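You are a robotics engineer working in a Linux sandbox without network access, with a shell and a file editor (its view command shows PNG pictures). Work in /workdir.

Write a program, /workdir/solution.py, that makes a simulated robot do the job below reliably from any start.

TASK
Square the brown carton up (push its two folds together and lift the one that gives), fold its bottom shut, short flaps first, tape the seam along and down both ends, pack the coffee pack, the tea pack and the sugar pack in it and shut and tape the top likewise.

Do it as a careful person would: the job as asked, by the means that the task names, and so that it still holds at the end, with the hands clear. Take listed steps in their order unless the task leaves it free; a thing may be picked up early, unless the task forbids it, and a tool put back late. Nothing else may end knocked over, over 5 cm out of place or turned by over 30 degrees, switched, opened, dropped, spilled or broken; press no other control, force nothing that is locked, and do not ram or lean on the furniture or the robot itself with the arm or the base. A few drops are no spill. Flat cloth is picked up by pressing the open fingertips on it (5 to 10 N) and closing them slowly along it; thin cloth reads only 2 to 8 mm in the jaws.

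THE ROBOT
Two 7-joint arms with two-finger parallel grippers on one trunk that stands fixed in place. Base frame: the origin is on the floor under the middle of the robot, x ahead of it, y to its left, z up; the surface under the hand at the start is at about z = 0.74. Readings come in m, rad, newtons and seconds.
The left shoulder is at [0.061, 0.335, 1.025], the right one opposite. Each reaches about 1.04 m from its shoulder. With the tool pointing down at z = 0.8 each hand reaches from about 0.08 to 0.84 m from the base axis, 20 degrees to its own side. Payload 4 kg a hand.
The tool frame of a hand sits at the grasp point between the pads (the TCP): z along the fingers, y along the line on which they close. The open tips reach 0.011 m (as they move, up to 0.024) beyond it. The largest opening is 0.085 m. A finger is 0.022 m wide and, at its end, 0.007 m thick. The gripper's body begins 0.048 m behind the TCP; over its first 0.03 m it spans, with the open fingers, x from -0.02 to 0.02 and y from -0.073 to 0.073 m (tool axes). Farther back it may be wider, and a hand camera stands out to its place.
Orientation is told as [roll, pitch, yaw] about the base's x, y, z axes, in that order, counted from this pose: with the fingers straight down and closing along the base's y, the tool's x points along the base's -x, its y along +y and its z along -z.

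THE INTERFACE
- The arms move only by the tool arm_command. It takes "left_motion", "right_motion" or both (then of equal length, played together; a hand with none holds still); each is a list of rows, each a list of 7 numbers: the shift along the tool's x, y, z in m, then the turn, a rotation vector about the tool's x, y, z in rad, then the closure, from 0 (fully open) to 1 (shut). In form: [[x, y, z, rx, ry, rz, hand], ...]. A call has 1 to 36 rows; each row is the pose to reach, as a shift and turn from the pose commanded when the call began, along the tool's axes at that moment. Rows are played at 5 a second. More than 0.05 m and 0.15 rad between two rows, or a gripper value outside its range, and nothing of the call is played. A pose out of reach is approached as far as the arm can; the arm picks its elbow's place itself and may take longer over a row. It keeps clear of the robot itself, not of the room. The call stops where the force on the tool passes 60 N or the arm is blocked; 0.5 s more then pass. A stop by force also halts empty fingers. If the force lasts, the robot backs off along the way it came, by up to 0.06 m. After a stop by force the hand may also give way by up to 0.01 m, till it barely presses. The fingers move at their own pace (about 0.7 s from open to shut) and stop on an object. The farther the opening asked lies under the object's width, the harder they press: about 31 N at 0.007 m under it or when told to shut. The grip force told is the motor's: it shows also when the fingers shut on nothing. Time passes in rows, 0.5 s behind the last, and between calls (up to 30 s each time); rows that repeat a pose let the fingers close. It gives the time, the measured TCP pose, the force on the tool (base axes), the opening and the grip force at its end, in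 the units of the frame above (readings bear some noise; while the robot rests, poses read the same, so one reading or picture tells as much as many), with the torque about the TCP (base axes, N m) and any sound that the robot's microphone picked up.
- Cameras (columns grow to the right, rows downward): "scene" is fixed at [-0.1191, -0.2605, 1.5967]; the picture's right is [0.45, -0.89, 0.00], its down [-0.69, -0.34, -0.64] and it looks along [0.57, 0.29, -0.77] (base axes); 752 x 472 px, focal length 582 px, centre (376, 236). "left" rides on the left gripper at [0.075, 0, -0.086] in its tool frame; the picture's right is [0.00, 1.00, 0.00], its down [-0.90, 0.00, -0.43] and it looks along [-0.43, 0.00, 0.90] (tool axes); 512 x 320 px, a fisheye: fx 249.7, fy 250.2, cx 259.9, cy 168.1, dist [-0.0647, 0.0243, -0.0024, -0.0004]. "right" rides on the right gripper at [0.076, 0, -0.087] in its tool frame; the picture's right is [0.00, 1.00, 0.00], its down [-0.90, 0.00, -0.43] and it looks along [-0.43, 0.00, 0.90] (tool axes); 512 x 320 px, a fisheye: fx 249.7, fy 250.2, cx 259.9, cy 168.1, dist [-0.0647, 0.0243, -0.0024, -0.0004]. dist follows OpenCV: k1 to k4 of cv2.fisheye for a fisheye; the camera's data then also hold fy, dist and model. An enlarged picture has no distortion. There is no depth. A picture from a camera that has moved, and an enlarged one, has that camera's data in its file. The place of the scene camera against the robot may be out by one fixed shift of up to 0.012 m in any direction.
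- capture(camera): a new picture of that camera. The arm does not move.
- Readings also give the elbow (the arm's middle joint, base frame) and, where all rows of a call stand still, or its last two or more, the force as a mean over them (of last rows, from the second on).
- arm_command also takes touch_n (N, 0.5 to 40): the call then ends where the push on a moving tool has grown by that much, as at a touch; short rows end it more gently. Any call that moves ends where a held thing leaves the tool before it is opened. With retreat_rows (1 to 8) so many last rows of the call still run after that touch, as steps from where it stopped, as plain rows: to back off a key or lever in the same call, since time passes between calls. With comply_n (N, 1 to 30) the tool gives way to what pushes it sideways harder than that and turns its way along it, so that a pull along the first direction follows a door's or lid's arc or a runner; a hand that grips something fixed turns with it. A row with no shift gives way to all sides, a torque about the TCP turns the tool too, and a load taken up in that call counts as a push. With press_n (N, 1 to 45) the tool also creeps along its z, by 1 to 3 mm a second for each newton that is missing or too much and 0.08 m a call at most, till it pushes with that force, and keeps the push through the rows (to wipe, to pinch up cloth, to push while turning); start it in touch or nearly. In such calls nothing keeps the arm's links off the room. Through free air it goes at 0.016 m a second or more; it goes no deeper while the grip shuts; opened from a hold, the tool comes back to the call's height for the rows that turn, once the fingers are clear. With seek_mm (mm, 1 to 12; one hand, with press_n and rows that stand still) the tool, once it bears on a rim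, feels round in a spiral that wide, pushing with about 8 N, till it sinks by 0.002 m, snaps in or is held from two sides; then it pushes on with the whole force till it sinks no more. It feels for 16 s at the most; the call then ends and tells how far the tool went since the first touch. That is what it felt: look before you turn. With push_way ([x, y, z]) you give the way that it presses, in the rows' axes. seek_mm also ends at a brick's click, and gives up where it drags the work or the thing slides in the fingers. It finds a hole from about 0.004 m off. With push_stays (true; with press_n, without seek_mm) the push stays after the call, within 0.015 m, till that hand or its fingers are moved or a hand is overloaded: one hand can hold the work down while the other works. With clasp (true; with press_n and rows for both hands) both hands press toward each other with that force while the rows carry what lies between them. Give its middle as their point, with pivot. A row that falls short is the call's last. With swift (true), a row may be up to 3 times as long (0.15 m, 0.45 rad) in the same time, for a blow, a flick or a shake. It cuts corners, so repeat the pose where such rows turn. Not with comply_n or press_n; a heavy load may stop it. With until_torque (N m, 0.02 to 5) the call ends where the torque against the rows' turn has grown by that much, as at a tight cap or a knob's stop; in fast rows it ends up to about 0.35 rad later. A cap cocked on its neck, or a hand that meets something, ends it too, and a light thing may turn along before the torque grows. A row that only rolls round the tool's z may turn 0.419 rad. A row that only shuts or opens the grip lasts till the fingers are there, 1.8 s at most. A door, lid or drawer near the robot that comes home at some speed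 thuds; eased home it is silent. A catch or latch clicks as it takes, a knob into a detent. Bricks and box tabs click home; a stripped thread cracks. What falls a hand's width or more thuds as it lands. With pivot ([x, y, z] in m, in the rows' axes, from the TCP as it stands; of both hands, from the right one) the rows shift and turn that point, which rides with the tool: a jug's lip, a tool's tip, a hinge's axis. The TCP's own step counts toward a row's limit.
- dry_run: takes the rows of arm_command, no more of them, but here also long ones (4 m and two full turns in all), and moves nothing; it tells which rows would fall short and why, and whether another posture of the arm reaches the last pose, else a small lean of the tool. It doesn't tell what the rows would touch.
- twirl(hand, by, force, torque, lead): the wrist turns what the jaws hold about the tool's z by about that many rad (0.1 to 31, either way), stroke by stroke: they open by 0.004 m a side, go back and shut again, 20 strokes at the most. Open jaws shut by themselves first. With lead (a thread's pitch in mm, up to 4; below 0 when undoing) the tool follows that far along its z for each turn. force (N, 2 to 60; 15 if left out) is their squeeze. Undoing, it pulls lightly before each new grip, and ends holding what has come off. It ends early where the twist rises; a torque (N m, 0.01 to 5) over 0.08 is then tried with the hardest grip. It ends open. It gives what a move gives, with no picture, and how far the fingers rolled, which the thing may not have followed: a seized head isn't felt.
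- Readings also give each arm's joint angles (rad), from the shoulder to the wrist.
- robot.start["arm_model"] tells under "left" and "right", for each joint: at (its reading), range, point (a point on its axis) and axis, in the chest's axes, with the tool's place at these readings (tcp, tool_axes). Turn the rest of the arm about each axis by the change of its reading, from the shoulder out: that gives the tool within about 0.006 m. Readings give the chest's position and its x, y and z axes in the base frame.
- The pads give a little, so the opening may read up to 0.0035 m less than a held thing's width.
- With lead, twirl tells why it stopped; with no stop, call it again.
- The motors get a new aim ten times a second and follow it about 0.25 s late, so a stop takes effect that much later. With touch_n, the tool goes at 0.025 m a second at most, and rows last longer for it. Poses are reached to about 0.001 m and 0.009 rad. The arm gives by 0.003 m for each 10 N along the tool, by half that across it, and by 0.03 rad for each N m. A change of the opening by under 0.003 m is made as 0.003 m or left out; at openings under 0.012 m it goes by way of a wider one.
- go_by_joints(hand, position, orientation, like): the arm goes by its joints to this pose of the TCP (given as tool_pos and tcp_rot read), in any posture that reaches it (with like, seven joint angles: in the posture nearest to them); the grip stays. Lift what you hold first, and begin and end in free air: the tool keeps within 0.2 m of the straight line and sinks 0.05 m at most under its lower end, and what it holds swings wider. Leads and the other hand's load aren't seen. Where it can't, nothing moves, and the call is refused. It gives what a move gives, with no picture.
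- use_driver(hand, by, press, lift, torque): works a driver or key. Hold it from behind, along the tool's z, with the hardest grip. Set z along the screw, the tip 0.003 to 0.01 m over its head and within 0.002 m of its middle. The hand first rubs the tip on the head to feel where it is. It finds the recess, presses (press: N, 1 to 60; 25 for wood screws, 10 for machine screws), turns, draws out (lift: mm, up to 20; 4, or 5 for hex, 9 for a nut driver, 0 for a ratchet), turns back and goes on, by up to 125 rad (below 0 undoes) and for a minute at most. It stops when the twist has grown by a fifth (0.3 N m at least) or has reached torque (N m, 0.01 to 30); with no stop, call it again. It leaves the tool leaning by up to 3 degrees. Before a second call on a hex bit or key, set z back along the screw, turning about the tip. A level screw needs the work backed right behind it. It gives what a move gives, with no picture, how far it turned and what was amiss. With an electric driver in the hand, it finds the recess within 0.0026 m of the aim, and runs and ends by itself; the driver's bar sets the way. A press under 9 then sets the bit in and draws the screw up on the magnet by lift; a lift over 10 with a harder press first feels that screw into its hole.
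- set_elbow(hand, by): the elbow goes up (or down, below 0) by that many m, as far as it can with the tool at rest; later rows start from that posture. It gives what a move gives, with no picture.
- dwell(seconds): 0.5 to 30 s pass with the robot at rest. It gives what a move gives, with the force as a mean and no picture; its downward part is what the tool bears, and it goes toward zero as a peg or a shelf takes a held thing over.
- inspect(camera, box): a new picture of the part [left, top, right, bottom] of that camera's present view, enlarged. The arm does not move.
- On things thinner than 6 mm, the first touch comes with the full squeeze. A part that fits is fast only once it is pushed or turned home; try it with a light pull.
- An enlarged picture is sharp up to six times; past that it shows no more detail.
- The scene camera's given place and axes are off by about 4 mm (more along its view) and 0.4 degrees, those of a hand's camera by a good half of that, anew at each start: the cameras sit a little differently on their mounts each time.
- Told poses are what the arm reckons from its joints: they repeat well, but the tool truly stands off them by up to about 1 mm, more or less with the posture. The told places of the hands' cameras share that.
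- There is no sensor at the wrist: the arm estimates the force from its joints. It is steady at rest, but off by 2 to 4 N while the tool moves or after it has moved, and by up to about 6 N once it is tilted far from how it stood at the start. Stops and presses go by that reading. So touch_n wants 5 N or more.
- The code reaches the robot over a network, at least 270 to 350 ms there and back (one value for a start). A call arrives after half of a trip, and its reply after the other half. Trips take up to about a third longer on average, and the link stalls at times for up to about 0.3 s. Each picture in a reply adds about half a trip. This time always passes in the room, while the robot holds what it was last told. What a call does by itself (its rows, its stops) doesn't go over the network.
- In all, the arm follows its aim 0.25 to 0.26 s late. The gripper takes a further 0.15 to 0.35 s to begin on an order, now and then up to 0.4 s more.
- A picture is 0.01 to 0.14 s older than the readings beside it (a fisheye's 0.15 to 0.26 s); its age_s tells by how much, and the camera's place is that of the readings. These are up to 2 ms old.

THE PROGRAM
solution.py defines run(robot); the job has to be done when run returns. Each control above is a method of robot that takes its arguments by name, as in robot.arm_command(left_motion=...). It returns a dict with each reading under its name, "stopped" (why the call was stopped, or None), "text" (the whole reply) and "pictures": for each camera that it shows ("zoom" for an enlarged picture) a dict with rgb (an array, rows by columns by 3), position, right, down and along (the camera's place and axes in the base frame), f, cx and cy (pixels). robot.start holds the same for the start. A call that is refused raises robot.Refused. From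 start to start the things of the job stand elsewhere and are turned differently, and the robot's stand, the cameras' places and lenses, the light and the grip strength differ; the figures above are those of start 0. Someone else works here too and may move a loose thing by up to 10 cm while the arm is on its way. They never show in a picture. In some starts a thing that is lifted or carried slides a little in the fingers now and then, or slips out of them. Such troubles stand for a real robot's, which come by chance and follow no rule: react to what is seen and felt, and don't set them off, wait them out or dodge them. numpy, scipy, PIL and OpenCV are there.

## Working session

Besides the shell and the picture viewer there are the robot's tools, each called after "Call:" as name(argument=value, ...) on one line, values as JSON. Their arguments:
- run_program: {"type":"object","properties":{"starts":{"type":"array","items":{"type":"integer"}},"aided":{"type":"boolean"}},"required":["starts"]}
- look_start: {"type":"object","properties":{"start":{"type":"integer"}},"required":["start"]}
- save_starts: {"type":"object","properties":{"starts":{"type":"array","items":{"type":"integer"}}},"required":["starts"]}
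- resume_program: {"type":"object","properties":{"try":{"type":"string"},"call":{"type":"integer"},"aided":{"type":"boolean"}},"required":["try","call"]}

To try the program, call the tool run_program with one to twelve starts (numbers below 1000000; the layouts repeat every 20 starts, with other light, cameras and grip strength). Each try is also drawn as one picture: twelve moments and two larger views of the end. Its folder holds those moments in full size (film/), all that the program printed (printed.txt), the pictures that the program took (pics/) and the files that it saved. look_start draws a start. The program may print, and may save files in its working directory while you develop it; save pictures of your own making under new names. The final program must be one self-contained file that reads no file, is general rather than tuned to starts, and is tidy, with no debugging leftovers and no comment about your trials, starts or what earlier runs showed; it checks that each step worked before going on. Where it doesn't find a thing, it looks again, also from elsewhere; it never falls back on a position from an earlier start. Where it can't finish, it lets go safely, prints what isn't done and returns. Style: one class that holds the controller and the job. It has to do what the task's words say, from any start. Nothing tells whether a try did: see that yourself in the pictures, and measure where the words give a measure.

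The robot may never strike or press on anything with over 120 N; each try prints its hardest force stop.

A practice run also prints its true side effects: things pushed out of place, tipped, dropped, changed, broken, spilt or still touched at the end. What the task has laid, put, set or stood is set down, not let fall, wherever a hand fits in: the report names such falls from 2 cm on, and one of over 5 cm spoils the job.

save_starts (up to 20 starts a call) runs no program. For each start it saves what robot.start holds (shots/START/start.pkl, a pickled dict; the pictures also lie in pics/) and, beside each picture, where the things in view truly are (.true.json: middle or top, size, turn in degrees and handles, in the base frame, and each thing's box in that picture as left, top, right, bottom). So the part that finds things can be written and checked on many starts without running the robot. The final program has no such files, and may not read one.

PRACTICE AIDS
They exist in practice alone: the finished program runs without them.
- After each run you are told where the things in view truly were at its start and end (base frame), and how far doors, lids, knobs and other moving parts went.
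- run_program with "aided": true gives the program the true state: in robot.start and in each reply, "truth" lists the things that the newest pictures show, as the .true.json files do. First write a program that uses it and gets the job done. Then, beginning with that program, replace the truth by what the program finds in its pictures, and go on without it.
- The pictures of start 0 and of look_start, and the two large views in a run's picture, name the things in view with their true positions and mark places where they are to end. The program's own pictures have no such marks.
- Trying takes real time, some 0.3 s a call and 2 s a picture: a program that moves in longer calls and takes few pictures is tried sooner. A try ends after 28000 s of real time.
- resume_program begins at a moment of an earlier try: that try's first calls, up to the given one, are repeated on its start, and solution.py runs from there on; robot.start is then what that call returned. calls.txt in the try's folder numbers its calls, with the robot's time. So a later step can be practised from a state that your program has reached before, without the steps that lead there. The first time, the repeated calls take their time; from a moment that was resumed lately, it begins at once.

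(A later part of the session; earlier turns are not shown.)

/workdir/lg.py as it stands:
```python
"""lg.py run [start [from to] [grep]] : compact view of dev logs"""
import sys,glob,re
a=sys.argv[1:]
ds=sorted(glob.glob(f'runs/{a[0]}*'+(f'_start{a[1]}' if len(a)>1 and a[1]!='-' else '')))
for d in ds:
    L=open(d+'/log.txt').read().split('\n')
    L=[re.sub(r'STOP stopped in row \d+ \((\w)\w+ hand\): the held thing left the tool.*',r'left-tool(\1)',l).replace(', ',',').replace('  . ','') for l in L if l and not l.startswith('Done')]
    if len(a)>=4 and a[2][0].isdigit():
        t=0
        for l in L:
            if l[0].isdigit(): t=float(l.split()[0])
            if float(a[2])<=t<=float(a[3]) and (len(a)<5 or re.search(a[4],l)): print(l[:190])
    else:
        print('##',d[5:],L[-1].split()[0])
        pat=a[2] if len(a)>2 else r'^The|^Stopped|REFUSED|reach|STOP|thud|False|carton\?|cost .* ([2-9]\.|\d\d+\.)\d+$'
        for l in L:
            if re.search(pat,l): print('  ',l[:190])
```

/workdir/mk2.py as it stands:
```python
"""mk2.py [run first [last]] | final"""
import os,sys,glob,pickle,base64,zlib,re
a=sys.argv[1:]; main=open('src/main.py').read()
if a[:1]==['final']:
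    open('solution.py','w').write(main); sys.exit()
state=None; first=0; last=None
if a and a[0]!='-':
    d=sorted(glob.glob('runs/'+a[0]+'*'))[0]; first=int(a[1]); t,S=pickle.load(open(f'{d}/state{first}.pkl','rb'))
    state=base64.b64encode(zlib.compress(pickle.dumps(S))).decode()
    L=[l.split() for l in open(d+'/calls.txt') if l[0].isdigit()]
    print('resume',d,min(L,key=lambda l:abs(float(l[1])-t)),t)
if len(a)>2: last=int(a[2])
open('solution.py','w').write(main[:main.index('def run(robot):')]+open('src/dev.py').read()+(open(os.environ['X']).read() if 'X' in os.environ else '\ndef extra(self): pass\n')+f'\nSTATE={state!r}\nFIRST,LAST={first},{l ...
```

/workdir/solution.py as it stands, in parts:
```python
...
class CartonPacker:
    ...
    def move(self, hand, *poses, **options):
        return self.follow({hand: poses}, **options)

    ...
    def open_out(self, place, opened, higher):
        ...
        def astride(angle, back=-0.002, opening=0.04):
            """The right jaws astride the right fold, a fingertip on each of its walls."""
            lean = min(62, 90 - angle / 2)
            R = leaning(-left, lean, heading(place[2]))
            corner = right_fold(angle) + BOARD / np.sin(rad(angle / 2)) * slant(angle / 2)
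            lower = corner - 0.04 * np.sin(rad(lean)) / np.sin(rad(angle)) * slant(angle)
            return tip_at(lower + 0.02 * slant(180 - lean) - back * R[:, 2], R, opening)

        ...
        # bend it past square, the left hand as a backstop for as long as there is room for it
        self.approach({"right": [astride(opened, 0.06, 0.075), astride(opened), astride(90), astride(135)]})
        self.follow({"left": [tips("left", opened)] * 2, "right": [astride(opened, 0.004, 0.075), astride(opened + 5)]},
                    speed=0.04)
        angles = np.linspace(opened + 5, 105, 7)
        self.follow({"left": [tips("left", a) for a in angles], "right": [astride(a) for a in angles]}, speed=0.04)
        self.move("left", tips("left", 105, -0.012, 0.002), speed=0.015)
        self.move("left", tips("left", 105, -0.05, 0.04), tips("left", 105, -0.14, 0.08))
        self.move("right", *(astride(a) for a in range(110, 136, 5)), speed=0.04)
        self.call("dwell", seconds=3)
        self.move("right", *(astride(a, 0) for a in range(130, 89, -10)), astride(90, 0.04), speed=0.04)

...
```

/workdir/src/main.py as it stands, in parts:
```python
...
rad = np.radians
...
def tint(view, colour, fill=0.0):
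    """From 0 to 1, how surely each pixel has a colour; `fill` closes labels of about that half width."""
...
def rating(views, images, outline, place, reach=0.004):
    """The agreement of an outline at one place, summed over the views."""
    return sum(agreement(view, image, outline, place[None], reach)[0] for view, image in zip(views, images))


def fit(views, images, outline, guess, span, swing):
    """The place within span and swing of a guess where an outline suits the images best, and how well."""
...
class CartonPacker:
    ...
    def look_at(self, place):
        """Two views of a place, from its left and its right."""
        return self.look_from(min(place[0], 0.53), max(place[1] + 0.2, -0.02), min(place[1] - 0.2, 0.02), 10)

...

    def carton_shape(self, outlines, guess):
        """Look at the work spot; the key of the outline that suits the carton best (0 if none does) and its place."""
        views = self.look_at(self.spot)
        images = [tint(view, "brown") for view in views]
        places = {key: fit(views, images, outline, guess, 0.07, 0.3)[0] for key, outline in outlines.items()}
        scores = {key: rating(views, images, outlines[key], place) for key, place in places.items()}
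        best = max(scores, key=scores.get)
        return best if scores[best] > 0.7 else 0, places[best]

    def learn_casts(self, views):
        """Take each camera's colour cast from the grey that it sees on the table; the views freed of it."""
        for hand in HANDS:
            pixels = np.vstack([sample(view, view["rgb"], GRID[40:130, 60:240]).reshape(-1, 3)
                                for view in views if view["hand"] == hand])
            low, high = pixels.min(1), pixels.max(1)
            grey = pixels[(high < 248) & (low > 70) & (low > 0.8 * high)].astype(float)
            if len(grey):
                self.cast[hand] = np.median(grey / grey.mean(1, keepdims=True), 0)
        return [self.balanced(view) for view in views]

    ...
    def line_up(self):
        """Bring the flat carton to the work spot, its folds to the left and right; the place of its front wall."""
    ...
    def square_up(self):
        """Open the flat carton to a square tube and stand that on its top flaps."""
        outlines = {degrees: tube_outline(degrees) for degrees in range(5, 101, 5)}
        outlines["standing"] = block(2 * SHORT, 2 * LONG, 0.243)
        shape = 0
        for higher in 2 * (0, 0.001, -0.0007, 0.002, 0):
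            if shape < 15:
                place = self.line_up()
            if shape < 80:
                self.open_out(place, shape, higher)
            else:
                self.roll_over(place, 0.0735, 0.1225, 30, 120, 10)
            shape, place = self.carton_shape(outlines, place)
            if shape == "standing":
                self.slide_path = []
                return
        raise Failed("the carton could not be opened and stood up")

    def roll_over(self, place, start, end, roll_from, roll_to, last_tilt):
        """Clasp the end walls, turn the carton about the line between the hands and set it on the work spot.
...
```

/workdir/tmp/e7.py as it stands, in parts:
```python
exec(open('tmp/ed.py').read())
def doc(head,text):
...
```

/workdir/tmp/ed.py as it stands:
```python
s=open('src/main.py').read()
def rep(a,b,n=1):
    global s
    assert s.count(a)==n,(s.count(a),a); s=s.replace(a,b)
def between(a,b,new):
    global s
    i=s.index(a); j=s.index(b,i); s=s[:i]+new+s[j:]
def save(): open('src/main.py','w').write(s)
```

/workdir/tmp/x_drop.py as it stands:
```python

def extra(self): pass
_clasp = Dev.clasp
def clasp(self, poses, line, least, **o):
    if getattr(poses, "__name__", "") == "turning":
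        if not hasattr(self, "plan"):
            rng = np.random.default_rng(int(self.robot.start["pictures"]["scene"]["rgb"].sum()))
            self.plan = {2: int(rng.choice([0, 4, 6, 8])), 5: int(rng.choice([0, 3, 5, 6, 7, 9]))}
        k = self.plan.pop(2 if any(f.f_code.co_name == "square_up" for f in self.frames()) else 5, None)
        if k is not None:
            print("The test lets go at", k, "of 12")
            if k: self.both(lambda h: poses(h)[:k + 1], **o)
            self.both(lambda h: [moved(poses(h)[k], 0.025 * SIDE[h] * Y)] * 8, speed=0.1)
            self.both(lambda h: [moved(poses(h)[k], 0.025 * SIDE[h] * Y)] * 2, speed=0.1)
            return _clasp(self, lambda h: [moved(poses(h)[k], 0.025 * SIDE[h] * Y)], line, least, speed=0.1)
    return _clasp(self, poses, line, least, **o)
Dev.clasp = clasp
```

Call:
run_program(starts=[300,302,305,310,313,318], aided=true)

```text
start 300: the program ran to its end; ended at 1059 s after 348 calls; force stops 0; side effects: none; picture: runs/067_start300/film.png
truly, at the start (base frame, m): brown carton middle [0.347, 0.003, 0.742], turned -96.0 degrees; coffee pack middle [0.525, 0.168, 0.76], turned -167.0 degrees; brown carton inside top [0.303, 0.008, 0.813], turned -96.0 degrees; tea pack middle [0.363, 0.199, 0.759], turned -129.0 degrees; sugar pack middle [0.533, 0.271, 0.756], turned 118.0 degrees; brown carton front top flap middle [0.433, -0.007, 0.742], turned to 0.0 degrees (shut 90.0, open 0.0); brown carton left top flap middle [0.432, 0.024, 0.748], turned to 0.0 degrees (shut 90.0, open 0.0); brown carton back top flap middle [0.417, -0.146, 0.751], turned to 0.0 degrees (shut 90.0, open 0.0); brown carton left wall middle [0.35, 0.033, 0.748], turned to 2.0 degrees (shut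 90.0, open 0.0); brown carton back wall middle [0.331, -0.136, 0.751], turned to 178.0 degrees (shut 90.0, open 0.0); carton leaflet middle [0.706, -0.095, 0.873], turned -94.0 degrees; serving board middle [0.43, 0.515, 0.748], turned -90.0 degrees; brown carton left bottom flap middle [0.268, 0.042, 0.748], turned to 0.0 degrees (shut 90.0, open 0.0); brown carton front bottom flap middle [0.261, 0.013, 0.742], turned to 0.0 degrees (shut 90.0, open 0.0); brown carton back bottom flap middle [0.245, -0.126, 0.751], turned to 0.0 degrees (shut 90.0, open 0.0); setting leaflet middle [0.734, 0.63, 0.873], turned -90.0 degrees
truly, at the end (base frame, m): brown carton middle [0.461, 0.006, 0.792], turned -90.0 degrees; coffee pack middle [0.625, 0.205, 0.76], turned 180.0 degrees; tea pack middle [0.366, 0.215, 0.759], turned -180.0 degrees; sugar pack middle [0.533, 0.271, 0.756], turned 118.0 degrees; brown carton left top flap middle [0.39, 0.108, 0.875], turned to -0.0 degrees (shut 90.0, open 0.0); brown carton right top flap middle [0.389, -0.096, 0.875], turned to 0.0 degrees (shut 90.0, open 0.0); brown carton front top flap middle [0.461, 0.006, 0.879], turned to 1.2 degrees (shut 90.0, open 0.0); brown carton back top flap middle [0.319, 0.005, 0.879], turned to 1.4 degrees (shut 90.0, open 0.0); brown carton left wall middle [0.39, 0.108, 0.792], turned to 89.3 degrees (shut 90.0, open 0.0); brown carton right wall middle [0.389, -0.096, 0.792], turned to 89.3 degrees (shut 90.0, open 0.0); red tape gun middle [0.406, -0.361, 0.769], turned 7.0 degrees; brown carton back wall middle [0.318, 0.005, 0.792], turned to 90.7 degrees (shut 90.0, open 0.0); brown carton left bottom flap middle [0.39, 0.072, 0.746], turned to 89.9 degrees (shut 90.0, open 0.0);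 brown carton right bottom flap middle [0.389, -0.06, 0.746], turned to 89.9 degrees (shut 90.0, open 0.0); brown carton front bottom flap middle [0.426, 0.006, 0.742], turned to 90.2 degrees (shut 90.0, open 0.0); brown carton back bottom flap middle [0.353, 0.005, 0.742], turned to 90.1 degrees (shut 90.0, open 0.0)
truly, parts that move: brown carton front top flap turns from 90 (shut) to 0 (open) degrees: 0 at the start, -0.7 to 1.3 on the way, 1.2 at the end; brown carton left top flap turns from 90 (shut) to 0 (open) degrees: 0 at the start, 0 to 0 on the way, -0 at the end; brown carton back top flap turns from 90 (shut) to 0 (open) degrees: 0 at the start, -0.3 to 2 on the way, 1.4 at the end; brown carton left wall turns from 90 (shut) to 0 (open) degrees: 2 at the start, 2 to 135 on the way, 89.3 at the end; brown carton back wall turns from 90 (shut) to 0 (open) degrees: 178 at the start, 45 to 178 on the way, 90.7 at the end; brown carton left bottom flap turns from 90 (shut) to 0 (open) degrees: 0 at the start, 0 to 148.3 on the way, 89.9 at the end; brown carton front bottom flap turns from 90 (shut) to 0 (open) degrees: 0 at the start, 0 to 90.3 on the way, 90.2 at the end; brown carton back bottom flap turns from 90 (shut) to 0 (open) degrees: 0 at the start, 0 to 90.3 on the way, 90.1 at the end
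The test lets go at 4 of 12
The test lets go at 7 of 12

start 302: the program ran to its end; ended at 375 s after 139 calls; force stops 0; side effects: none; picture: runs/067_start302/film.png
truly, at the start (base frame, m): brown carton middle [0.597, -0.014, 0.742], turned -86.0 degrees; coffee pack middle [0.437, 0.176, 0.76], turned 91.0 degrees; brown carton inside top [0.552, -0.017, 0.813], turned -86.0 degrees; tea pack middle [0.696, 0.23, 0.759], turned -75.0 degrees; sugar pack middle [0.563, 0.228, 0.756], turned -179.0 degrees; brown carton back bottom flap middle [0.52, -0.16, 0.751], turned to 0.0 degrees (shut 90.0, open 0.0); brown carton right bottom flap middle [0.526, -0.189, 0.744], turned to -0.0 degrees (shut 90.0, open 0.0); brown carton back wall middle [0.607, -0.154, 0.751], turned to 178.0 degrees (shut 90.0, open 0.0); brown carton front bottom flap middle [0.511, -0.02, 0.742], turned to 0.0 degrees (shut 90.0, open 0.0); brown carton left bottom flap middle [0.513, 0.01, 0.748], turned to 0.0 degrees (shut 90.0, open 0.0); red tape gun middle [0.537, -0.336, 0.769], turned 3.0 degrees; brown carton back top flap middle [0.693, -0.148, 0.751], turned to 0.0 degrees (shut 90.0, open 0.0); brown carton left wall middle [0.595, 0.016, 0.748], turned to 2.0 degrees (shut 90.0, open 0.0); brown carton right top flap middle [0.691, -0.178, 0.744], turned to -0.0 degrees (shut 90.0, open 0.0); brown carton front top flap middle [0.683, -0.008, 0.742], turned to 0.0 degrees (shut 90.0, open 0.0); brown carton left top flap middle [0.677, 0.022, 0.748], turned to 0.0 degrees (shut 90.0, open 0.0)
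truly, at the end (base frame, m): coffee pack middle [0.615, 0.34, 0.76], turned -180.0 degrees; tea pack middle [0.696, 0.23, 0.759], turned -75.0 degrees; sugar pack middle [0.45, 0.235, 0.756], turned -180.0 degrees
truly, parts that move: brown carton back bottom flap turns from 90 (shut) to 0 (open) degrees: 0 at the start, 0 to 0 on the way, 0 at the end; brown carton right bottom flap turns from 90 (shut) to 0 (open) degrees: -0 at the start, -0 to -0 on the way, -0 at the end; brown carton back wall turns from 90 (shut) to 0 (open) degrees: 178 at the start, 45 to 178 on the way, 90.5 at the end; brown carton front bottom flap turns from 90 (shut) to 0 (open) degrees: 0 at the start, 0 to 0.1 on the way, 0.1 at the end; brown carton left bottom flap turns from 90 (shut) to 0 (open) degrees: 0 at the start, 0 to 0 on the way, 0 at the end; brown carton back top flap turns from 90 (shut) to 0 (open) degrees: 0 at the start, 0 to 2.2 on the way, 2.2 at the end; brown carton left wall turns from 90 (shut) to 0 (open) degrees: 2 at the start, 2 to 135 on the way, 88.5 at the end; brown carton right top flap turns from 90 (shut) to 0 (open) degrees: -0 at the start, -0 to -0 on the way, 0 at the end
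The test lets go at 6 of 12
Stopped, because the flat carton is nowhere to be seen. Not done: square the carton up; fold the bottom shut; tape the bottom; turn the carton upright; extra

start 305: the program ran to its end; ended at 391 s after 161 calls; force stops 0; side effects: none; picture: runs/067_start305/film.png
truly, at the start (base frame, m): brown carton middle [0.446, -0.055, 0.742], turned -76.0 degrees; coffee pack middle [0.324, 0.219, 0.76], turned 125.0 degrees; brown carton inside top [0.403, -0.066, 0.813], turned -76.0 degrees; tea pack middle [0.453, 0.132, 0.759], turned -40.0 degrees; sugar pack middle [0.668, 0.156, 0.756], turned 117.0 degrees; brown carton back wall middle [0.48, -0.191, 0.751], turned to 178.0 degrees (shut 90.0, open 0.0); brown carton back bottom flap middle [0.396, -0.212, 0.751], turned to 0.0 degrees (shut 90.0, open 0.0); brown carton left wall middle [0.438, -0.026, 0.748], turned to 2.0 degrees (shut 90.0, open 0.0); brown carton front bottom flap middle [0.362, -0.077, 0.742], turned to 0.0 degrees (shut 90.0, open 0.0); brown carton left bottom flap middle [0.359, -0.046, 0.748], turned to 0.0 degrees (shut 90.0, open 0.0); serving board middle [0.48, 0.465, 0.748], turned -90.0 degrees; brown carton back top flap middle [0.564, -0.17, 0.751], turned to 0.0 degrees (shut 90.0, open 0.0); brown carton front top flap middle [0.53, -0.034, 0.742], turned to 0.0 degrees (shut 90.0, open 0.0); brown carton left top flap middle [0.518, -0.006, 0.748], turned to 0.0 degrees (shut 90.0, open 0.0); carton leaflet middle [0.766, -0.149, 0.873], turned -92.0 degrees; red tape gun middle [0.457, -0.407, 0.769], turned 0.0 degrees
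truly, at the end (base frame, m): brown carton middle [0.317, -0.072, 0.742], turned -89.0 degrees; coffee pack middle [0.324, 0.219, 0.76], turned 125.0 degrees; tea pack middle [0.431, 0.16, 0.759], turned 0.0 degrees; sugar pack middle [0.668, 0.156, 0.756], turned 117.0 degrees; brown carton back top flap middle [0.404, -0.076, 0.885], turned to 0.1 degrees (shut 90.0, open 0.0); brown carton back wall middle [0.318, -0.078, 0.885], turned to 92.5 degrees (shut 90.0, open 0.0); brown carton back bottom flap middle [0.231, -0.08, 0.885], turned to 0.2 degrees (shut 90.0, open 0.0); brown carton left top flap middle [0.398, 0.029, 0.814], turned to 0.0 degrees (shut 90.0, open 0.0); brown carton left wall middle [0.315, 0.027, 0.814], turned to 87.5 degrees (shut 90.0, open 0.0); brown carton left bottom flap middle [0.233, 0.025, 0.814], turned to -0.0 degrees (shut 90.0, open 0.0); brown carton right top flap middle [0.402, -0.175, 0.813], turned to 0.0 degrees (shut 90.0, open 0.0); brown carton right wall middle [0.32, -0.177, 0.814], turned to 87.5 degrees (shut 90.0, open 0.0); brown carton front top flap middle [0.404, -0.07, 0.742], turned to 0.9 degrees (shut 90.0, open 0.0); brown carton right bottom flap middle [0.237, -0.178, 0.813], turned to 0.0 degrees (shut 90.0, open 0.0); brown carton front bottom flap middle [0.231, -0.074, 0.742], turned to 0.7 degrees (shut 90.0, open 0.0)
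truly, parts that move: brown carton back wall turns from 90 (shut) to 0 (open) degrees: 178 at the start, 45 to 178 on the way, 92.5 at the end; brown carton back bottom flap turns from 90 (shut) to 0 (open) degrees: 0 at the start, 0 to 0.2 on the way, 0.2 at the end; brown carton left wall turns from 90 (shut) to 0 (open) degrees: 2 at the start, 2 to 135 on the way, 87.5 at the end; brown carton front bottom flap turns from 90 (shut) to 0 (open) degrees: 0 at the start, 0 to 0.7 on the way, 0.7 at the end; brown carton left bottom flap turns from 90 (shut) to 0 (open) degrees: 0 at the start, 0 to 0 on the way, -0 at the end; brown carton back top flap turns from 90 (shut) to 0 (open) degrees: 0 at the start, 0 to 0.1 on the way, 0.1 at the end; brown carton front top flap turns from 90 (shut) to 0 (open) degrees: 0 at the start, 0 to 0.9 on the way, 0.9 at the end; brown carton left top flap turns from 90 (shut) to 0 (open) degrees: 0 at the start, 0 to 0 on the way, 0 at the end
The test lets go at 6 of 12
Stopped, because the flat carton is nowhere to be seen. Not done: square the carton up; fold the bottom shut; tape the bottom; turn the carton upright; extra

start 310: the program ran to its end; ended at 297 s after 119 calls; force stops 0; side effects: carton left bottom is still touched; carton right bottom is still touched; picture: runs/067_start310/film.png
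truly, at the start (base frame, m): brown carton middle [0.411, -0.113, 0.742], turned -87.0 degrees; coffee pack middle [0.395, 0.167, 0.76], turned 95.0 degrees; brown carton inside top [0.366, -0.115, 0.813], turned -87.0 degrees; tea pack middle [0.556, 0.083, 0.759], turned 105.0 degrees; sugar pack middle [0.683, 0.17, 0.756], turned 131.0 degrees; brown carton back top flap middle [0.504, -0.248, 0.751], turned to 0.0 degrees (shut 90.0, open 0.0); brown carton right top flap middle [0.502, -0.278, 0.744], turned to -0.0 degrees (shut 90.0, open 0.0); brown carton back wall middle [0.418, -0.252, 0.751], turned to 178.0 degrees (shut 90.0, open 0.0); brown carton right wall middle [0.42, -0.283, 0.744], turned to 2.0 degrees (shut 90.0, open 0.0); brown carton front top flap middle [0.497, -0.108, 0.742], turned to 0.0 degrees (shut 90.0, open 0.0); brown carton left top flap middle [0.491, -0.078, 0.748], turned to 0.0 degrees (shut 90.0, open 0.0); brown carton left wall middle [0.409, -0.083, 0.748], turned to 2.0 degrees (shut 90.0, open 0.0); brown carton back bottom flap middle [0.332, -0.257, 0.751], turned to 0.0 degrees (shut 90.0, open 0.0); brown carton right bottom flap middle [0.337, -0.287, 0.744], turned to -0.0 degrees (shut 90.0, open 0.0); brown carton front bottom flap middle [0.324, -0.117, 0.742], turned to 0.0 degrees (shut 90.0, open 0.0); brown carton left bottom flap middle [0.327, -0.087, 0.748], turned to 0.0 degrees (shut 90.0, open 0.0)
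truly, at the end (base frame, m): brown carton middle [0.304, -0.102, 0.742], turned -90.0 degrees; coffee pack middle [0.395, 0.167, 0.76], turned 95.0 degrees; tea pack middle [0.556, 0.083, 0.759], turned 105.0 degrees; sugar pack middle [0.683, 0.17, 0.756], turned 131.0 degrees; brown carton left top flap middle [0.329, -0.012, 0.848], turned to 0.0 degrees (shut 90.0, open 0.0); brown carton back top flap middle [0.291, -0.126, 0.907], turned to 0.1 degrees (shut 90.0, open 0.0); brown carton left wall middle [0.262, -0.012, 0.799], turned to 80.0 degrees (shut 90.0, open 0.0); brown carton back wall middle [0.221, -0.126, 0.856], turned to 100.0 degrees (shut 90.0, open 0.0); brown carton front top flap middle [0.374, -0.102, 0.793], turned to 0.8 degrees (shut 90.0, open 0.0); brown carton right top flap middle [0.329, -0.215, 0.847], turned to 0.0 degrees (shut 90.0, open 0.0); brown carton left bottom flap middle [0.196, -0.012, 0.751], turned to 0.8 degrees (shut 90.0, open 0.0); brown carton back bottom flap middle [0.151, -0.126, 0.805], turned to 0.1 degrees (shut 90.0, open 0.0); brown carton right wall middle [0.263, -0.216, 0.799], turned to 80.0 degrees (shut 90.0, open 0.0)
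truly, parts that move: brown carton back top flap turns from 90 (shut) to 0 (open) degrees: 0 at the start, 0 to 0.1 on the way, 0.1 at the end; brown carton right top flap turns from 90 (shut) to 0 (open) degrees: -0 at the start, -0 to -0 on the way, 0 at the end; brown carton back wall turns from 90 (shut) to 0 (open) degrees: 178 at the start, 45 to 178 on the way, 100 at the end; brown carton right wall turns from 90 (shut) to 0 (open) degrees: 2 at the start, 2 to 135 on the way, 80 at the end; brown carton front top flap turns from 90 (shut) to 0 (open) degrees: 0 at the start, 0 to 0.9 on the way, 0.8 at the end; brown carton left top flap turns from 90 (shut) to 0 (open) degrees: 0 at the start, 0 to 0 on the way, 0 at the end; brown carton left wall turns from 90 (shut) to 0 (open) degrees: 2 at the start, 2 to 135 on the way, 80 at the end; brown carton back bottom flap turns from 90 (shut) to 0 (open) degrees: 0 at the start, 0 to 0.1 on the way, 0.1 at the end
The test lets go at 6 of 12
Stopped, because the flat carton is nowhere to be seen. Not done: square the carton up; fold the bottom shut; tape the bottom; turn the carton upright; extra

start 313: the program ran to its end; ended at 962 s after 319 calls; force stops 0; side effects: none; picture: runs/067_start313/film.png
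truly, at the start (base frame, m): brown carton middle [0.538, -0.103, 0.742], turned -110.0 degrees; coffee pack middle [0.442, 0.057, 0.76], turned -172.0 degrees; brown carton inside top [0.496, -0.088, 0.813], turned -110.0 degrees; tea pack middle [0.487, 0.193, 0.759], turned 65.0 degrees; sugar pack middle [0.678, 0.146, 0.756], turned -170.0 degrees; brown carton back wall middle [0.49, -0.235, 0.751], turned to 178.0 degrees (shut 90.0, open 0.0); brown carton back top flap middle [0.571, -0.264, 0.751], turned to 0.0 degrees (shut 90.0, open 0.0); brown carton back bottom flap middle [0.409, -0.205, 0.751], turned to 0.0 degrees (shut 90.0, open 0.0); brown carton left wall middle [0.548, -0.075, 0.748], turned to 2.0 degrees (shut 90.0, open 0.0); brown carton front top flap middle [0.619, -0.133, 0.742], turned to 0.0 degrees (shut 90.0, open 0.0); brown carton front bottom flap middle [0.457, -0.074, 0.742], turned to 0.0 degrees (shut 90.0, open 0.0); red tape gun middle [0.498, -0.446, 0.769], turned 19.0 degrees; brown carton left top flap middle [0.626, -0.103, 0.748], turned to 0.0 degrees (shut 90.0, open 0.0); brown carton left bottom flap middle [0.471, -0.047, 0.748], turned to 0.0 degrees (shut 90.0, open 0.0); carton leaflet middle [0.819, -0.144, 0.873], turned -92.0 degrees; serving board middle [0.53, 0.415, 0.748], turned -90.0 degrees
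truly, at the end (base frame, m): brown carton middle [0.522, -0.077, 0.792], turned -90.0 degrees; coffee pack middle [0.6, 0.23, 0.76], turned -180.0 degrees; tea pack middle [0.486, 0.226, 0.759], turned 64.0 degrees; sugar pack middle [0.678, 0.146, 0.756], turned -170.0 degrees; brown carton right top flap middle [0.451, -0.177, 0.875], turned to 1.5 degrees (shut 90.0, open 0.0); brown carton left top flap middle [0.449, 0.026, 0.875], turned to 0.0 degrees (shut 90.0, open 0.0); brown carton front top flap middle [0.521, -0.077, 0.879], turned to 1.2 degrees (shut 90.0, open 0.0); brown carton back top flap middle [0.379, -0.075, 0.879], turned to 1.4 degrees (shut 90.0, open 0.0); brown carton right wall middle [0.45, -0.178, 0.792], turned to 90.8 degrees (shut 90.0, open 0.0); brown carton left wall middle [0.449, 0.026, 0.792], turned to 90.8 degrees (shut 90.0, open 0.0); brown carton back wall middle [0.378, -0.076, 0.792], turned to 89.2 degrees (shut 90.0, open 0.0); red tape gun middle [0.502, -0.452, 0.769], turned 20.0 degrees; brown carton right bottom flap middle [0.451, -0.142, 0.746], turned to 89.9 degrees (shut 90.0, open 0.0); brown carton left bottom flap middle [0.449, -0.01, 0.746], turned to 89.9 degrees (shut 90.0, open 0.0); brown carton front bottom flap middle [0.486, -0.077, 0.742], turned to 90.2 degrees (shut 90.0, open 0.0); brown carton back bottom flap middle [0.414, -0.075, 0.742], turned to 90.1 degrees (shut 90.0, open 0.0)
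truly, parts that move: brown carton back wall turns from 90 (shut) to 0 (open) degrees: 178 at the start, 45 to 178 on the way, 89.2 at the end; brown carton back top flap turns from 90 (shut) to 0 (open) degrees: 0 at the start, -0.3 to 2.3 on the way, 1.4 at the end; brown carton back bottom flap turns from 90 (shut) to 0 (open) degrees: 0 at the start, 0 to 90.3 on the way, 90.1 at the end; brown carton left wall turns from 90 (shut) to 0 (open) degrees: 2 at the start, 2 to 135 on the way, 90.8 at the end; brown carton front top flap turns from 90 (shut) to 0 (open) degrees: 0 at the start, -1.2 to 2.3 on the way, 1.2 at the end; brown carton front bottom flap turns from 90 (shut) to 0 (open) degrees: 0 at the start, 0 to 90.3 on the way, 90.2 at the end; brown carton left top flap turns from 90 (shut) to 0 (open) degrees: 0 at the start, 0 to 0 on the way, 0 at the end; brown carton left bottom flap turns from 90 (shut) to 0 (open) degrees: 0 at the start, 0 to 149.4 on the way, 89.9 at the end
The test lets go at 8 of 12
The test lets go at 6 of 12

start 318: the program ran to its end; ended at 902 s after 308 calls; force stops 0; side effects: none; picture: runs/067_start318/film.png
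truly, at the start (base frame, m): brown carton middle [0.442, -0.145, 0.742], turned -87.0 degrees; coffee pack middle [0.277, 0.098, 0.76], turned 50.0 degrees; brown carton inside top [0.398, -0.147, 0.813], turned -87.0 degrees; tea pack middle [0.392, 0.074, 0.759], turned 136.0 degrees; sugar pack middle [0.576, 0.069, 0.756], turned 178.0 degrees; brown carton back wall middle [0.449, -0.284, 0.751], turned to 178.0 degrees (shut 90.0, open 0.0); brown carton back top flap middle [0.535, -0.28, 0.751], turned to 0.0 degrees (shut 90.0, open 0.0); carton leaflet middle [0.701, -0.279, 0.873], turned -91.0 degrees; brown carton right wall middle [0.45, -0.315, 0.744], turned to 2.0 degrees (shut 90.0, open 0.0); brown carton right top flap middle [0.533, -0.31, 0.744], turned to -0.0 degrees (shut 90.0, open 0.0); brown carton back bottom flap middle [0.363, -0.289, 0.751], turned to 0.0 degrees (shut 90.0, open 0.0); brown carton front top flap middle [0.529, -0.14, 0.742], turned to 0.0 degrees (shut 90.0, open 0.0); brown carton right bottom flap middle [0.368, -0.318, 0.744], turned to -0.0 degrees (shut 90.0, open 0.0); brown carton left wall middle [0.441, -0.115, 0.748], turned to 2.0 degrees (shut 90.0, open 0.0); brown carton left top flap middle [0.523, -0.111, 0.748], turned to 0.0 degrees (shut 90.0, open 0.0); brown carton front bottom flap middle [0.356, -0.149, 0.742], turned to 0.0 degrees (shut 90.0, open 0.0)
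truly, at the end (base frame, m): brown carton middle [0.467, -0.161, 0.792], turned -90.0 degrees; coffee pack middle [0.277, 0.098, 0.76], turned 50.0 degrees; tea pack middle [0.393, 0.088, 0.759], turned 137.0 degrees; sugar pack middle [0.576, 0.069, 0.756], turned 178.0 degrees; brown carton right top flap middle [0.396, -0.262, 0.875], turned to 0.0 degrees (shut 90.0, open 0.0); brown carton left top flap middle [0.394, -0.059, 0.875], turned to 0.8 degrees (shut 90.0, open 0.0); brown carton front top flap middle [0.467, -0.161, 0.879], turned to 0.5 degrees (shut 90.0, open 0.0); brown carton back top flap middle [0.324, -0.16, 0.879], turned to 1.3 degrees (shut 90.0, open 0.0); brown carton right wall middle [0.395, -0.262, 0.792], turned to 90.5 degrees (shut 90.0, open 0.0); brown carton left wall middle [0.394, -0.058, 0.792], turned to 90.5 degrees (shut 90.0, open 0.0); red tape gun middle [0.426, -0.517, 0.769], turned -10.0 degrees; brown carton back wall middle [0.323, -0.16, 0.792], turned to 89.5 degrees (shut 90.0, open 0.0); brown carton right bottom flap middle [0.396, -0.226, 0.746], turned to 89.9 degrees (shut 90.0, open 0.0); brown carton left bottom flap middle [0.394, -0.094, 0.746], turned to 89.9 degrees (shut 90.0, open 0.0); brown carton front bottom flap middle [0.431, -0.161, 0.742], turned to 90.2 degrees (shut 90.0, open 0.0); brown carton back bottom flap middle [0.359, -0.16, 0.742], turned to 90.1 degrees (shut 90.0, open 0.0)
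truly, parts that move: brown carton back wall turns from 90 (shut) to 0 (open) degrees: 178 at the start, 45 to 178 on the way, 89.5 at the end; brown carton back top flap turns from 90 (shut) to 0 (open) degrees: 0 at the start, -0.2 to 1.8 on the way, 1.3 at the end; brown carton right wall turns from 90 (shut) to 0 (open) degrees: 2 at the start, 2 to 135 on the way, 90.5 at the end; brown carton right top flap turns from 90 (shut) to 0 (open) degrees: -0 at the start, -0 to -0 on the way, 0 at the end; brown carton back bottom flap turns from 90 (shut) to 0 (open) degrees: 0 at the start, 0 to 90.3 on the way, 90.1 at the end; brown carton front top flap turns from 90 (shut) to 0 (open) degrees: 0 at the start, -0.3 to 3.5 on the way, 0.5 at the end; brown carton right bottom flap turns from 90 (shut) to 0 (open) degrees: -0 at the start, -0 to 149.1 on the way, 89.9 at the end; brown carton left wall turns from 90 (shut) to 0 (open) degrees: 2 at the start, 2 to 135 on the way, 90.5 at the end
The test lets go at 8 of 12
The test lets go at 5 of 12
```

```bash
cd /workdir; python3 lg.py 067 - 'shape|^The|^Stopped|thud' | cut -c1-130; python3 lg.py 067 318 780 905 'clasp|roll' | cut -c1-150
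```

```text
## 067_start300 1058
   267 shape 90 [0.386,0.008,0.022] 0.74 true [0.387,0.013,0.742] -89 bw=91 lw=89 rw=89
   The test lets go at 4 of 12
   337 shape 90 [0.31,0.01,-0.032] 0.57 true [0.31,0.011,0.742] -92 bw=91 lw=89 rw=89
   402 shape standing [0.387,0.002,0.002] 0.82 true [0.317,0.006,0.861] -90 bw=92 lw=88 rw=88
   The test lets go at 7 of 12
   978 clasp l[0.3899,0.1477,0.9104] F[1.6,-3.6,2.8] w0.0448 r[0.3887,-0.1366,0.9107] F[-0.3,-0.9,0.2] w0.0352 ! heard: thud | lef
   1005 shape lying [0.427,-0.005,0.079] 0.79 true [0.394,-0.006,0.742] -86 bbf=90 bw=91 fbf=90 lbf=90 lw=89 rbf=90 rw=89
   1052 shape standing [0.387,0.003,-0.011] 0.86 true [0.461,0.006,0.792] -90 bw=91 fbf=90 lbf=90 lw=89 rbf=90 rw=89
## 067_start302 Stopped,because
   246 shape 90 [0.489,0.028,0.013] 0.65 
   The test lets go at 6 of 12
   285 clasp l[0.4902,0.1659,0.9098] F[0.6,0.4,0.6] w0.0451 r[0.4897,-0.1155,0.9099] F[-3.5,0.0,-1.0] w0.0448 ! heard: thud
   312 shape 0 [0.403,-0.062,0.408] 0.09 
   Stopped,because the flat carton is nowhere to be seen. Not done: square the carton up; fold the bottom shut; tape the bottom; t
## 067_start305 Stopped,because
   169 shape 10 [0.45,-0.051,-0.023] 0.58 true [0.452,-0.048,0.742] -92 bw=178 lw=2
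   264 shape 95 [0.455,-0.052,-0.028] 0.79 true [0.452,-0.049,0.742] -92 bw=90 lw=90 rw=90
   The test lets go at 6 of 12
   330 shape 0 [0.36,-0.078,-0.086] 0.28 true [0.317,-0.072,0.742] -89 bw=92 lw=88 rw=88
   Stopped,because the flat carton is nowhere to be seen. Not done: square the carton up; fold the bottom shut; tape the bottom; t
## 067_start310 Stopped,because
   168 shape 90 [0.45,-0.143,-0.004] 0.71 
   The test lets go at 6 of 12
   236 shape 0 [0.336,-0.122,-0.352] 0.17 true [0.304,-0.104,0.741] -90 bw=97 lw=83 rw=83
   Stopped,because the flat carton is nowhere to be seen. Not done: square the carton up; fold the bottom shut; tape the bottom; t
## 067_start313 961
   204 shape 90 [0.453,-0.08,0.021] 0.61 true [0.456,-0.078,0.742] -91 bw=90 lw=90 rw=90
   The test lets go at 8 of 12
   269 shape standing [0.477,-0.079,0.138] 0.8 true [0.406,-0.083,0.861] -83 bw=92 lw=88 rw=88
   The test lets go at 6 of 12
   886 clasp l[0.4501,0.0655,0.9094] F[-3.3,-2.4,-1.0] w0.0449 r[0.4501,-0.2161,0.9105] F[-5.5,-3.2,1.8] w0.0449 ! heard: thud | l
   910 shape lying [0.494,-0.087,0.154] 0.78 true [0.46,-0.089,0.742] -82 bbf=90 bw=89 fbf=90 lbf=90 lw=91 rbf=90 rw=91
   956 shape standing [0.45,-0.077,0.037] 0.74 true [0.522,-0.077,0.792] -90 bw=89 fbf=90 lbf=90 lw=91 rbf=90 rw=91
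## 067_start318 900
   162 shape 90 [0.391,-0.161,-0.018] 0.77 
   The test lets go at 8 of 12
   227 shape standing [0.482,-0.164,0.085] 0.54 true [0.408,-0.164,0.861] -88 bw=92 lw=88 rw=88
   The test lets go at 5 of 12
   825 clasp l[0.3952,-0.0198,0.9102] F[-5.4,-3.1,3.8] w0.0451 r[0.3946,-0.3001,0.9102] F[6.7,1.2,0.0] w0.0429 ! heard: thud | lef
   848 shape lying [0.359,-0.157,0.234] 0.89 true [0.329,-0.164,0.742] -77 bbf=90 bw=89 fbf=90 lbf=90 lw=91 rbf=90 rw=91
   896 shape standing [0.396,-0.159,0.042] 0.76 true [0.467,-0.161,0.792] -90 bw=90 fbf=90 lbf=90 lw=90 rbf=90 rw=90
804 roll [0.3949,-0.1606,1.6055] [0.95,0.71,0.73,0.75,0.75,0.74] true [0.322,-0.162,0.861] -90 bbf=90 bw=90 fbf=90 lbf=90 lw=90 rbf=90 rw=90
815 roll_over l[0.3944,-0.01,0.8507] F[-3.0,-0.5,3.4] w0.0451 r[0.4047,-0.3107,0.8504] F[3.8,0.7,-1.2] w0.0451
817 clasp l[0.3967,-0.0338,0.8505] F[-7.3,17.1,6.0] w0.0461 r[0.4063,-0.2881,0.8506] F[7.1,-15.2,1.2] w0.0461
820 clasp l[0.3966,-0.0362,0.9084] F[-6.6,17.1,4.9] w0.0464 r[0.3976,-0.2853,0.9084] F[8.4,-18.2,-0.6] w0.0464
824 clasp l[0.3975,-0.0361,0.9074] F[-6.6,17.1,2.5] w0.0464 r[0.3972,-0.2853,0.9089] F[7.4,-17.6,1.3] w0.0464
825 clasp l[0.3952,-0.0198,0.9102] F[-5.4,-3.1,3.8] w0.0451 r[0.3946,-0.3001,0.9102] F[6.7,1.2,0.0] w0.0429 ! heard: thud | left-tool(l)
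827 clasp l[0.3952,-0.0201,0.9103] F[-5.3,-3.1,3.8] w0.0451 r[0.3946,-0.2999,0.9101] F[6.8,1.3,0.0] w0.0456
828 clasp l[0.3952,-0.0201,0.9103] F[-5.4,-3.1,3.8] w0.0451 r[0.3946,-0.2999,0.9101] F[7.0,1.2,0.0] w0.0456
830 clasp l[0.3952,-0.0201,0.9103] F[-5.4,-3.2,3.9] w0.0451 r[0.3946,-0.2999,0.9101] F[6.9,1.2,0.0] w0.0456
848 roll [0.3473,-0.1569,0.2336] [0.28,0.89] true [0.329,-0.164,0.742] -77 bbf=90 bw=89 fbf=90 lbf=90 lw=91 rbf=90 rw=91
854 cost right roll_over [-0.9  0.9 -0.9  1.3 -0.3  2.  -1.9] 0.92
861 roll_over l[0.3206,-0.0092,0.822] F[-5.1,-0.6,3.0] w0.0451 r[0.3897,-0.3015,0.8218] F[2.8,1.7,-0.8] w0.0451
863 clasp l[0.3264,-0.0322,0.8217] F[-9.9,17.6,6.6] w0.0464 r[0.3859,-0.2796,0.8218] F[9.6,-15.6,0.3] w0.0461
866 clasp l[0.3971,-0.0361,0.9087] F[-6.8,16.6,4.8] w0.0464 r[0.3971,-0.2852,0.9084] F[5.0,-17.6,-1.0] w0.0464
872 clasp l[0.3972,-0.036,0.9083] F[-6.7,17.8,4.1] w0.0464 r[0.3979,-0.2849,0.9085] F[7.9,-18.8,0.9] w0.0467
874 clasp l[0.3916,-0.0337,0.8387] F[-5.6,15.5,3.1] w0.0464 r[0.3928,-0.2877,0.8394] F[7.6,-17.1,-0.6] w0.0467
875 clasp l[0.3912,-0.0342,0.8213] F[-5.6,17.4,8.9] w0.0464 r[0.393,-0.2882,0.8193] F[6.1,-18.8,0.8] w0.0464
877 roll_over l[0.3891,-0.0262,0.822] F[-4.1,-2.3,6.8] w0.0352 r[0.3897,-0.2935,0.8212] F[5.8,-0.1,0.0] w0.0352 ! left-tool(r)
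878 roll_over l[0.3894,-0.0253,0.8229] F[-4.8,-1.8,7.0] w0.0456 r[0.3897,-0.296,0.8217] F[7.2,0.7,-0.5] w0.0451
880 roll_over l[0.3894,0.0157,0.9714] F[-5.3,-1.9,3.1] w0.0456 r[0.3891,-0.3355,0.9716] F[6.6,1.3,1.0] w0.0451
```

```bash
cd /workdir; python3 lg.py 067 305 105 170 | cut -c1-170; grep -c "^[0-9]* open \[" runs/05[26-8]_*/log.txt runs/06[127]_*/log.txt | awk -F: '{print $2}' | sort | uniq -c;  grep -c "^[0-9]* open \[" runs/05[26-8]_*/log.txt runs/06[127]_*/log.txt | grep -v ":1$"
```

```text
106 slide_flat l[0.4508,-0.011,0.7741] F[-1.6,0.5,3.0] w0.0 r[0.4521,-0.23,0.7755] F[0.9,-0.4,5.5] w0.0
116 find flat carton True [0.457,-0.119,-0.036] [0.79,0.15] err [4.9,-2.2] -0.0
126 slide_flat l[0.4618,-0.0092,0.7893] F[0.0,-0.4,0.2] w0.0 r[0.4537,-0.2291,0.7889] F[-0.2,0.8,-0.6] w0.0
129 slide_flat l[0.4614,-0.009,0.7734] F[0.7,-0.9,1.4] w0.0 ! touch
132 slide_flat r[0.454,-0.2289,0.7755] F[-1.3,0.4,2.0] w0.0 ! touch
135 slide_flat l[0.4518,-0.0107,0.7749] F[2.2,1.1,2.2] w0.0 r[0.4522,-0.2297,0.7754] F[1.6,2.2,6.7] w0.0
144 find flat carton True [0.454,-0.12,-0.031] [0.81,0.14] err [4.7,-2.4] 0.2
144 open [0.4565,-0.0504,-0.0313] (0,0) [0.81,0.14] true [0.452,-0.048,0.742] -92 bw=178 lw=2
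154 open_out l[0.46,0.0793,0.7737] F[1.6,-0.3,2.1] w0.05 r[0.4476,-0.3236,0.7764] F[-1.6,2.2,1.5] w0.05
157 open_out l[0.4605,0.0792,0.7618] F[0.3,-1.3,0.5] w0.05 ! touch
158 open_out l[0.4606,0.0793,0.7631] F[0.0,0.5,1.1] w0.05
159 open_out r[0.4479,-0.3236,0.7732] F[-0.4,0.7,1.2] w0.05 ! touch
160 open_out r[0.4481,-0.3236,0.7755] F[-0.1,0.6,1.6] w0.05
169 shape 10 [0.45,-0.051,-0.023] 0.58 true [0.452,-0.048,0.742] -92 bw=178 lw=2
      1 0
     64 1
      2 2
      1 3
runs/056_start131/log.txt:0
runs/057_start145/log.txt:2
runs/061_start165/log.txt:3
runs/067_start305/log.txt:2
```

```bash
cd /workdir; cat > tmp/e.py <<'E'
exec(open('tmp/ed.py').read())
between('    def carton_shape(self','    def learn_casts','''    def carton_shape(self, outlines, guess):
        """Look around the work spot; the key of the outline that suits the carton (0 if none does) and its place."""
        for aside in (0, -0.11, 0.11):
            views = self.look_at(self.spot + aside * X)
            images = [tint(view, "brown") for view in views]
            places = {key: fit(views, images, outlines[key], guess + aside * X, 0.07, 0.3)[0] for key in outlines}
            scores = {key: rating(views, images, outlines[key], places[key]) for key in outlines}
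            best = max(scores, key=scores.get)
            if scores[best] > 0.75:
                return best, places[best]
        return 0, guess

''')
rep('''            if shape < 15:
                place = self.line_up()
''','''            if shape < 20:
                shape, place = 0, self.line_up()
''')
rep('''self.roll_over(place, 0.0735, 0.1225, 30, 120, 10)''','''self.roll_over(place - 0.07 * np.cos(rad(shape)) * Y, 0.0735, 0.1225, 30, 120, 10)''')
save()
E
python3 tmp/e.py; python3 tmp/lint.py 120 | tail -1; python3 - <<'E'
import glob,re,collections
C=collections.defaultdict(collections.Counter)
for d in sorted(glob.glob('runs/05[26-8]_*')+glob.glob('runs/06[127]_*')):
    try: L=open(d+'/log.txt').read().split('\n')
    except: continue
    # looks at the flat carton before each open
    n=0
    for l in L:
        if '== step 2' in l: n=0
        if 'find flat carton' in l: n+=1
        if re.match(r'\d+ open \[',l): C['line_up looks'][n]+=1; n=0
    step=None; k=collections.Counter()
    for l in L:
        if '== step' in l: step=l.split()[3]
        if ' taped ' in l: k['taped',step]+=1
        if re.match(r'\d+ grip ',l) and step in '48': k['gungrip',step]+=1
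        if re.match(r'\d+ grip ',l) and step in '16': k['packgrip',step]+=1
    for (a,b),v in k.items(): C[a+b][v]+=1
for k,v in sorted(C.items()): print(k,sorted(v.items()))
E
```

```text
long Counter() 1515
gungrip4 [(2, 32), (3, 5), (4, 5), (5, 2), (7, 1)]
gungrip8 [(2, 34), (3, 2), (4, 3), (5, 1), (6, 1), (9, 1)]
line_up looks [(1, 3), (2, 59), (3, 9)]
packgrip1 [(1, 20), (2, 15), (3, 5), (4, 1), (5, 1)]
packgrip6 [(3, 26), (4, 11), (5, 3), (6, 2)]
taped4 [(1, 1), (2, 62)]
taped5 [(1, 3)]
taped8 [(1, 1), (2, 56)]
```

```bash
cd /workdir; sed 's/int(rng.choice(\[0, 4, 6, 8\]))/int(rng.choice([0, 5]))/' tmp/x_drop.py > tmp/x_drop2.py; echo 'Dev.lim = [111]' >> tmp/x_drop2.py; X=tmp/x_drop2.py python3 mk2.py - 0 4; python3 - <<'E'
s=open('solution.py').read()
a="range(110, 136, 5)"; assert s.count(a)==1
s=s.replace(a,"range(110, (top := self.lim.pop() if self.lim else 136), 5)").replace('self.move("right", *(astride(a) for a in range(110, (top := self.lim.pop() if self.lim else 136), 5)), speed=0.04)','top = self.lim.pop() if self.lim else 136\n        self.move("right", *(astride(a) for a in range(110, top, 5)), speed=0.04)').replace("range(130, 89, -10)","range(top - 6, 69 if top < 130 else 89, -10)").replace("astride(90, 0.04), speed","astride(70 if top < 130 else 90, 0.04), speed")
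open('solution.py','w').write(s)
E
python3 -m py_compile solution.py
```

```text
(no output)
```

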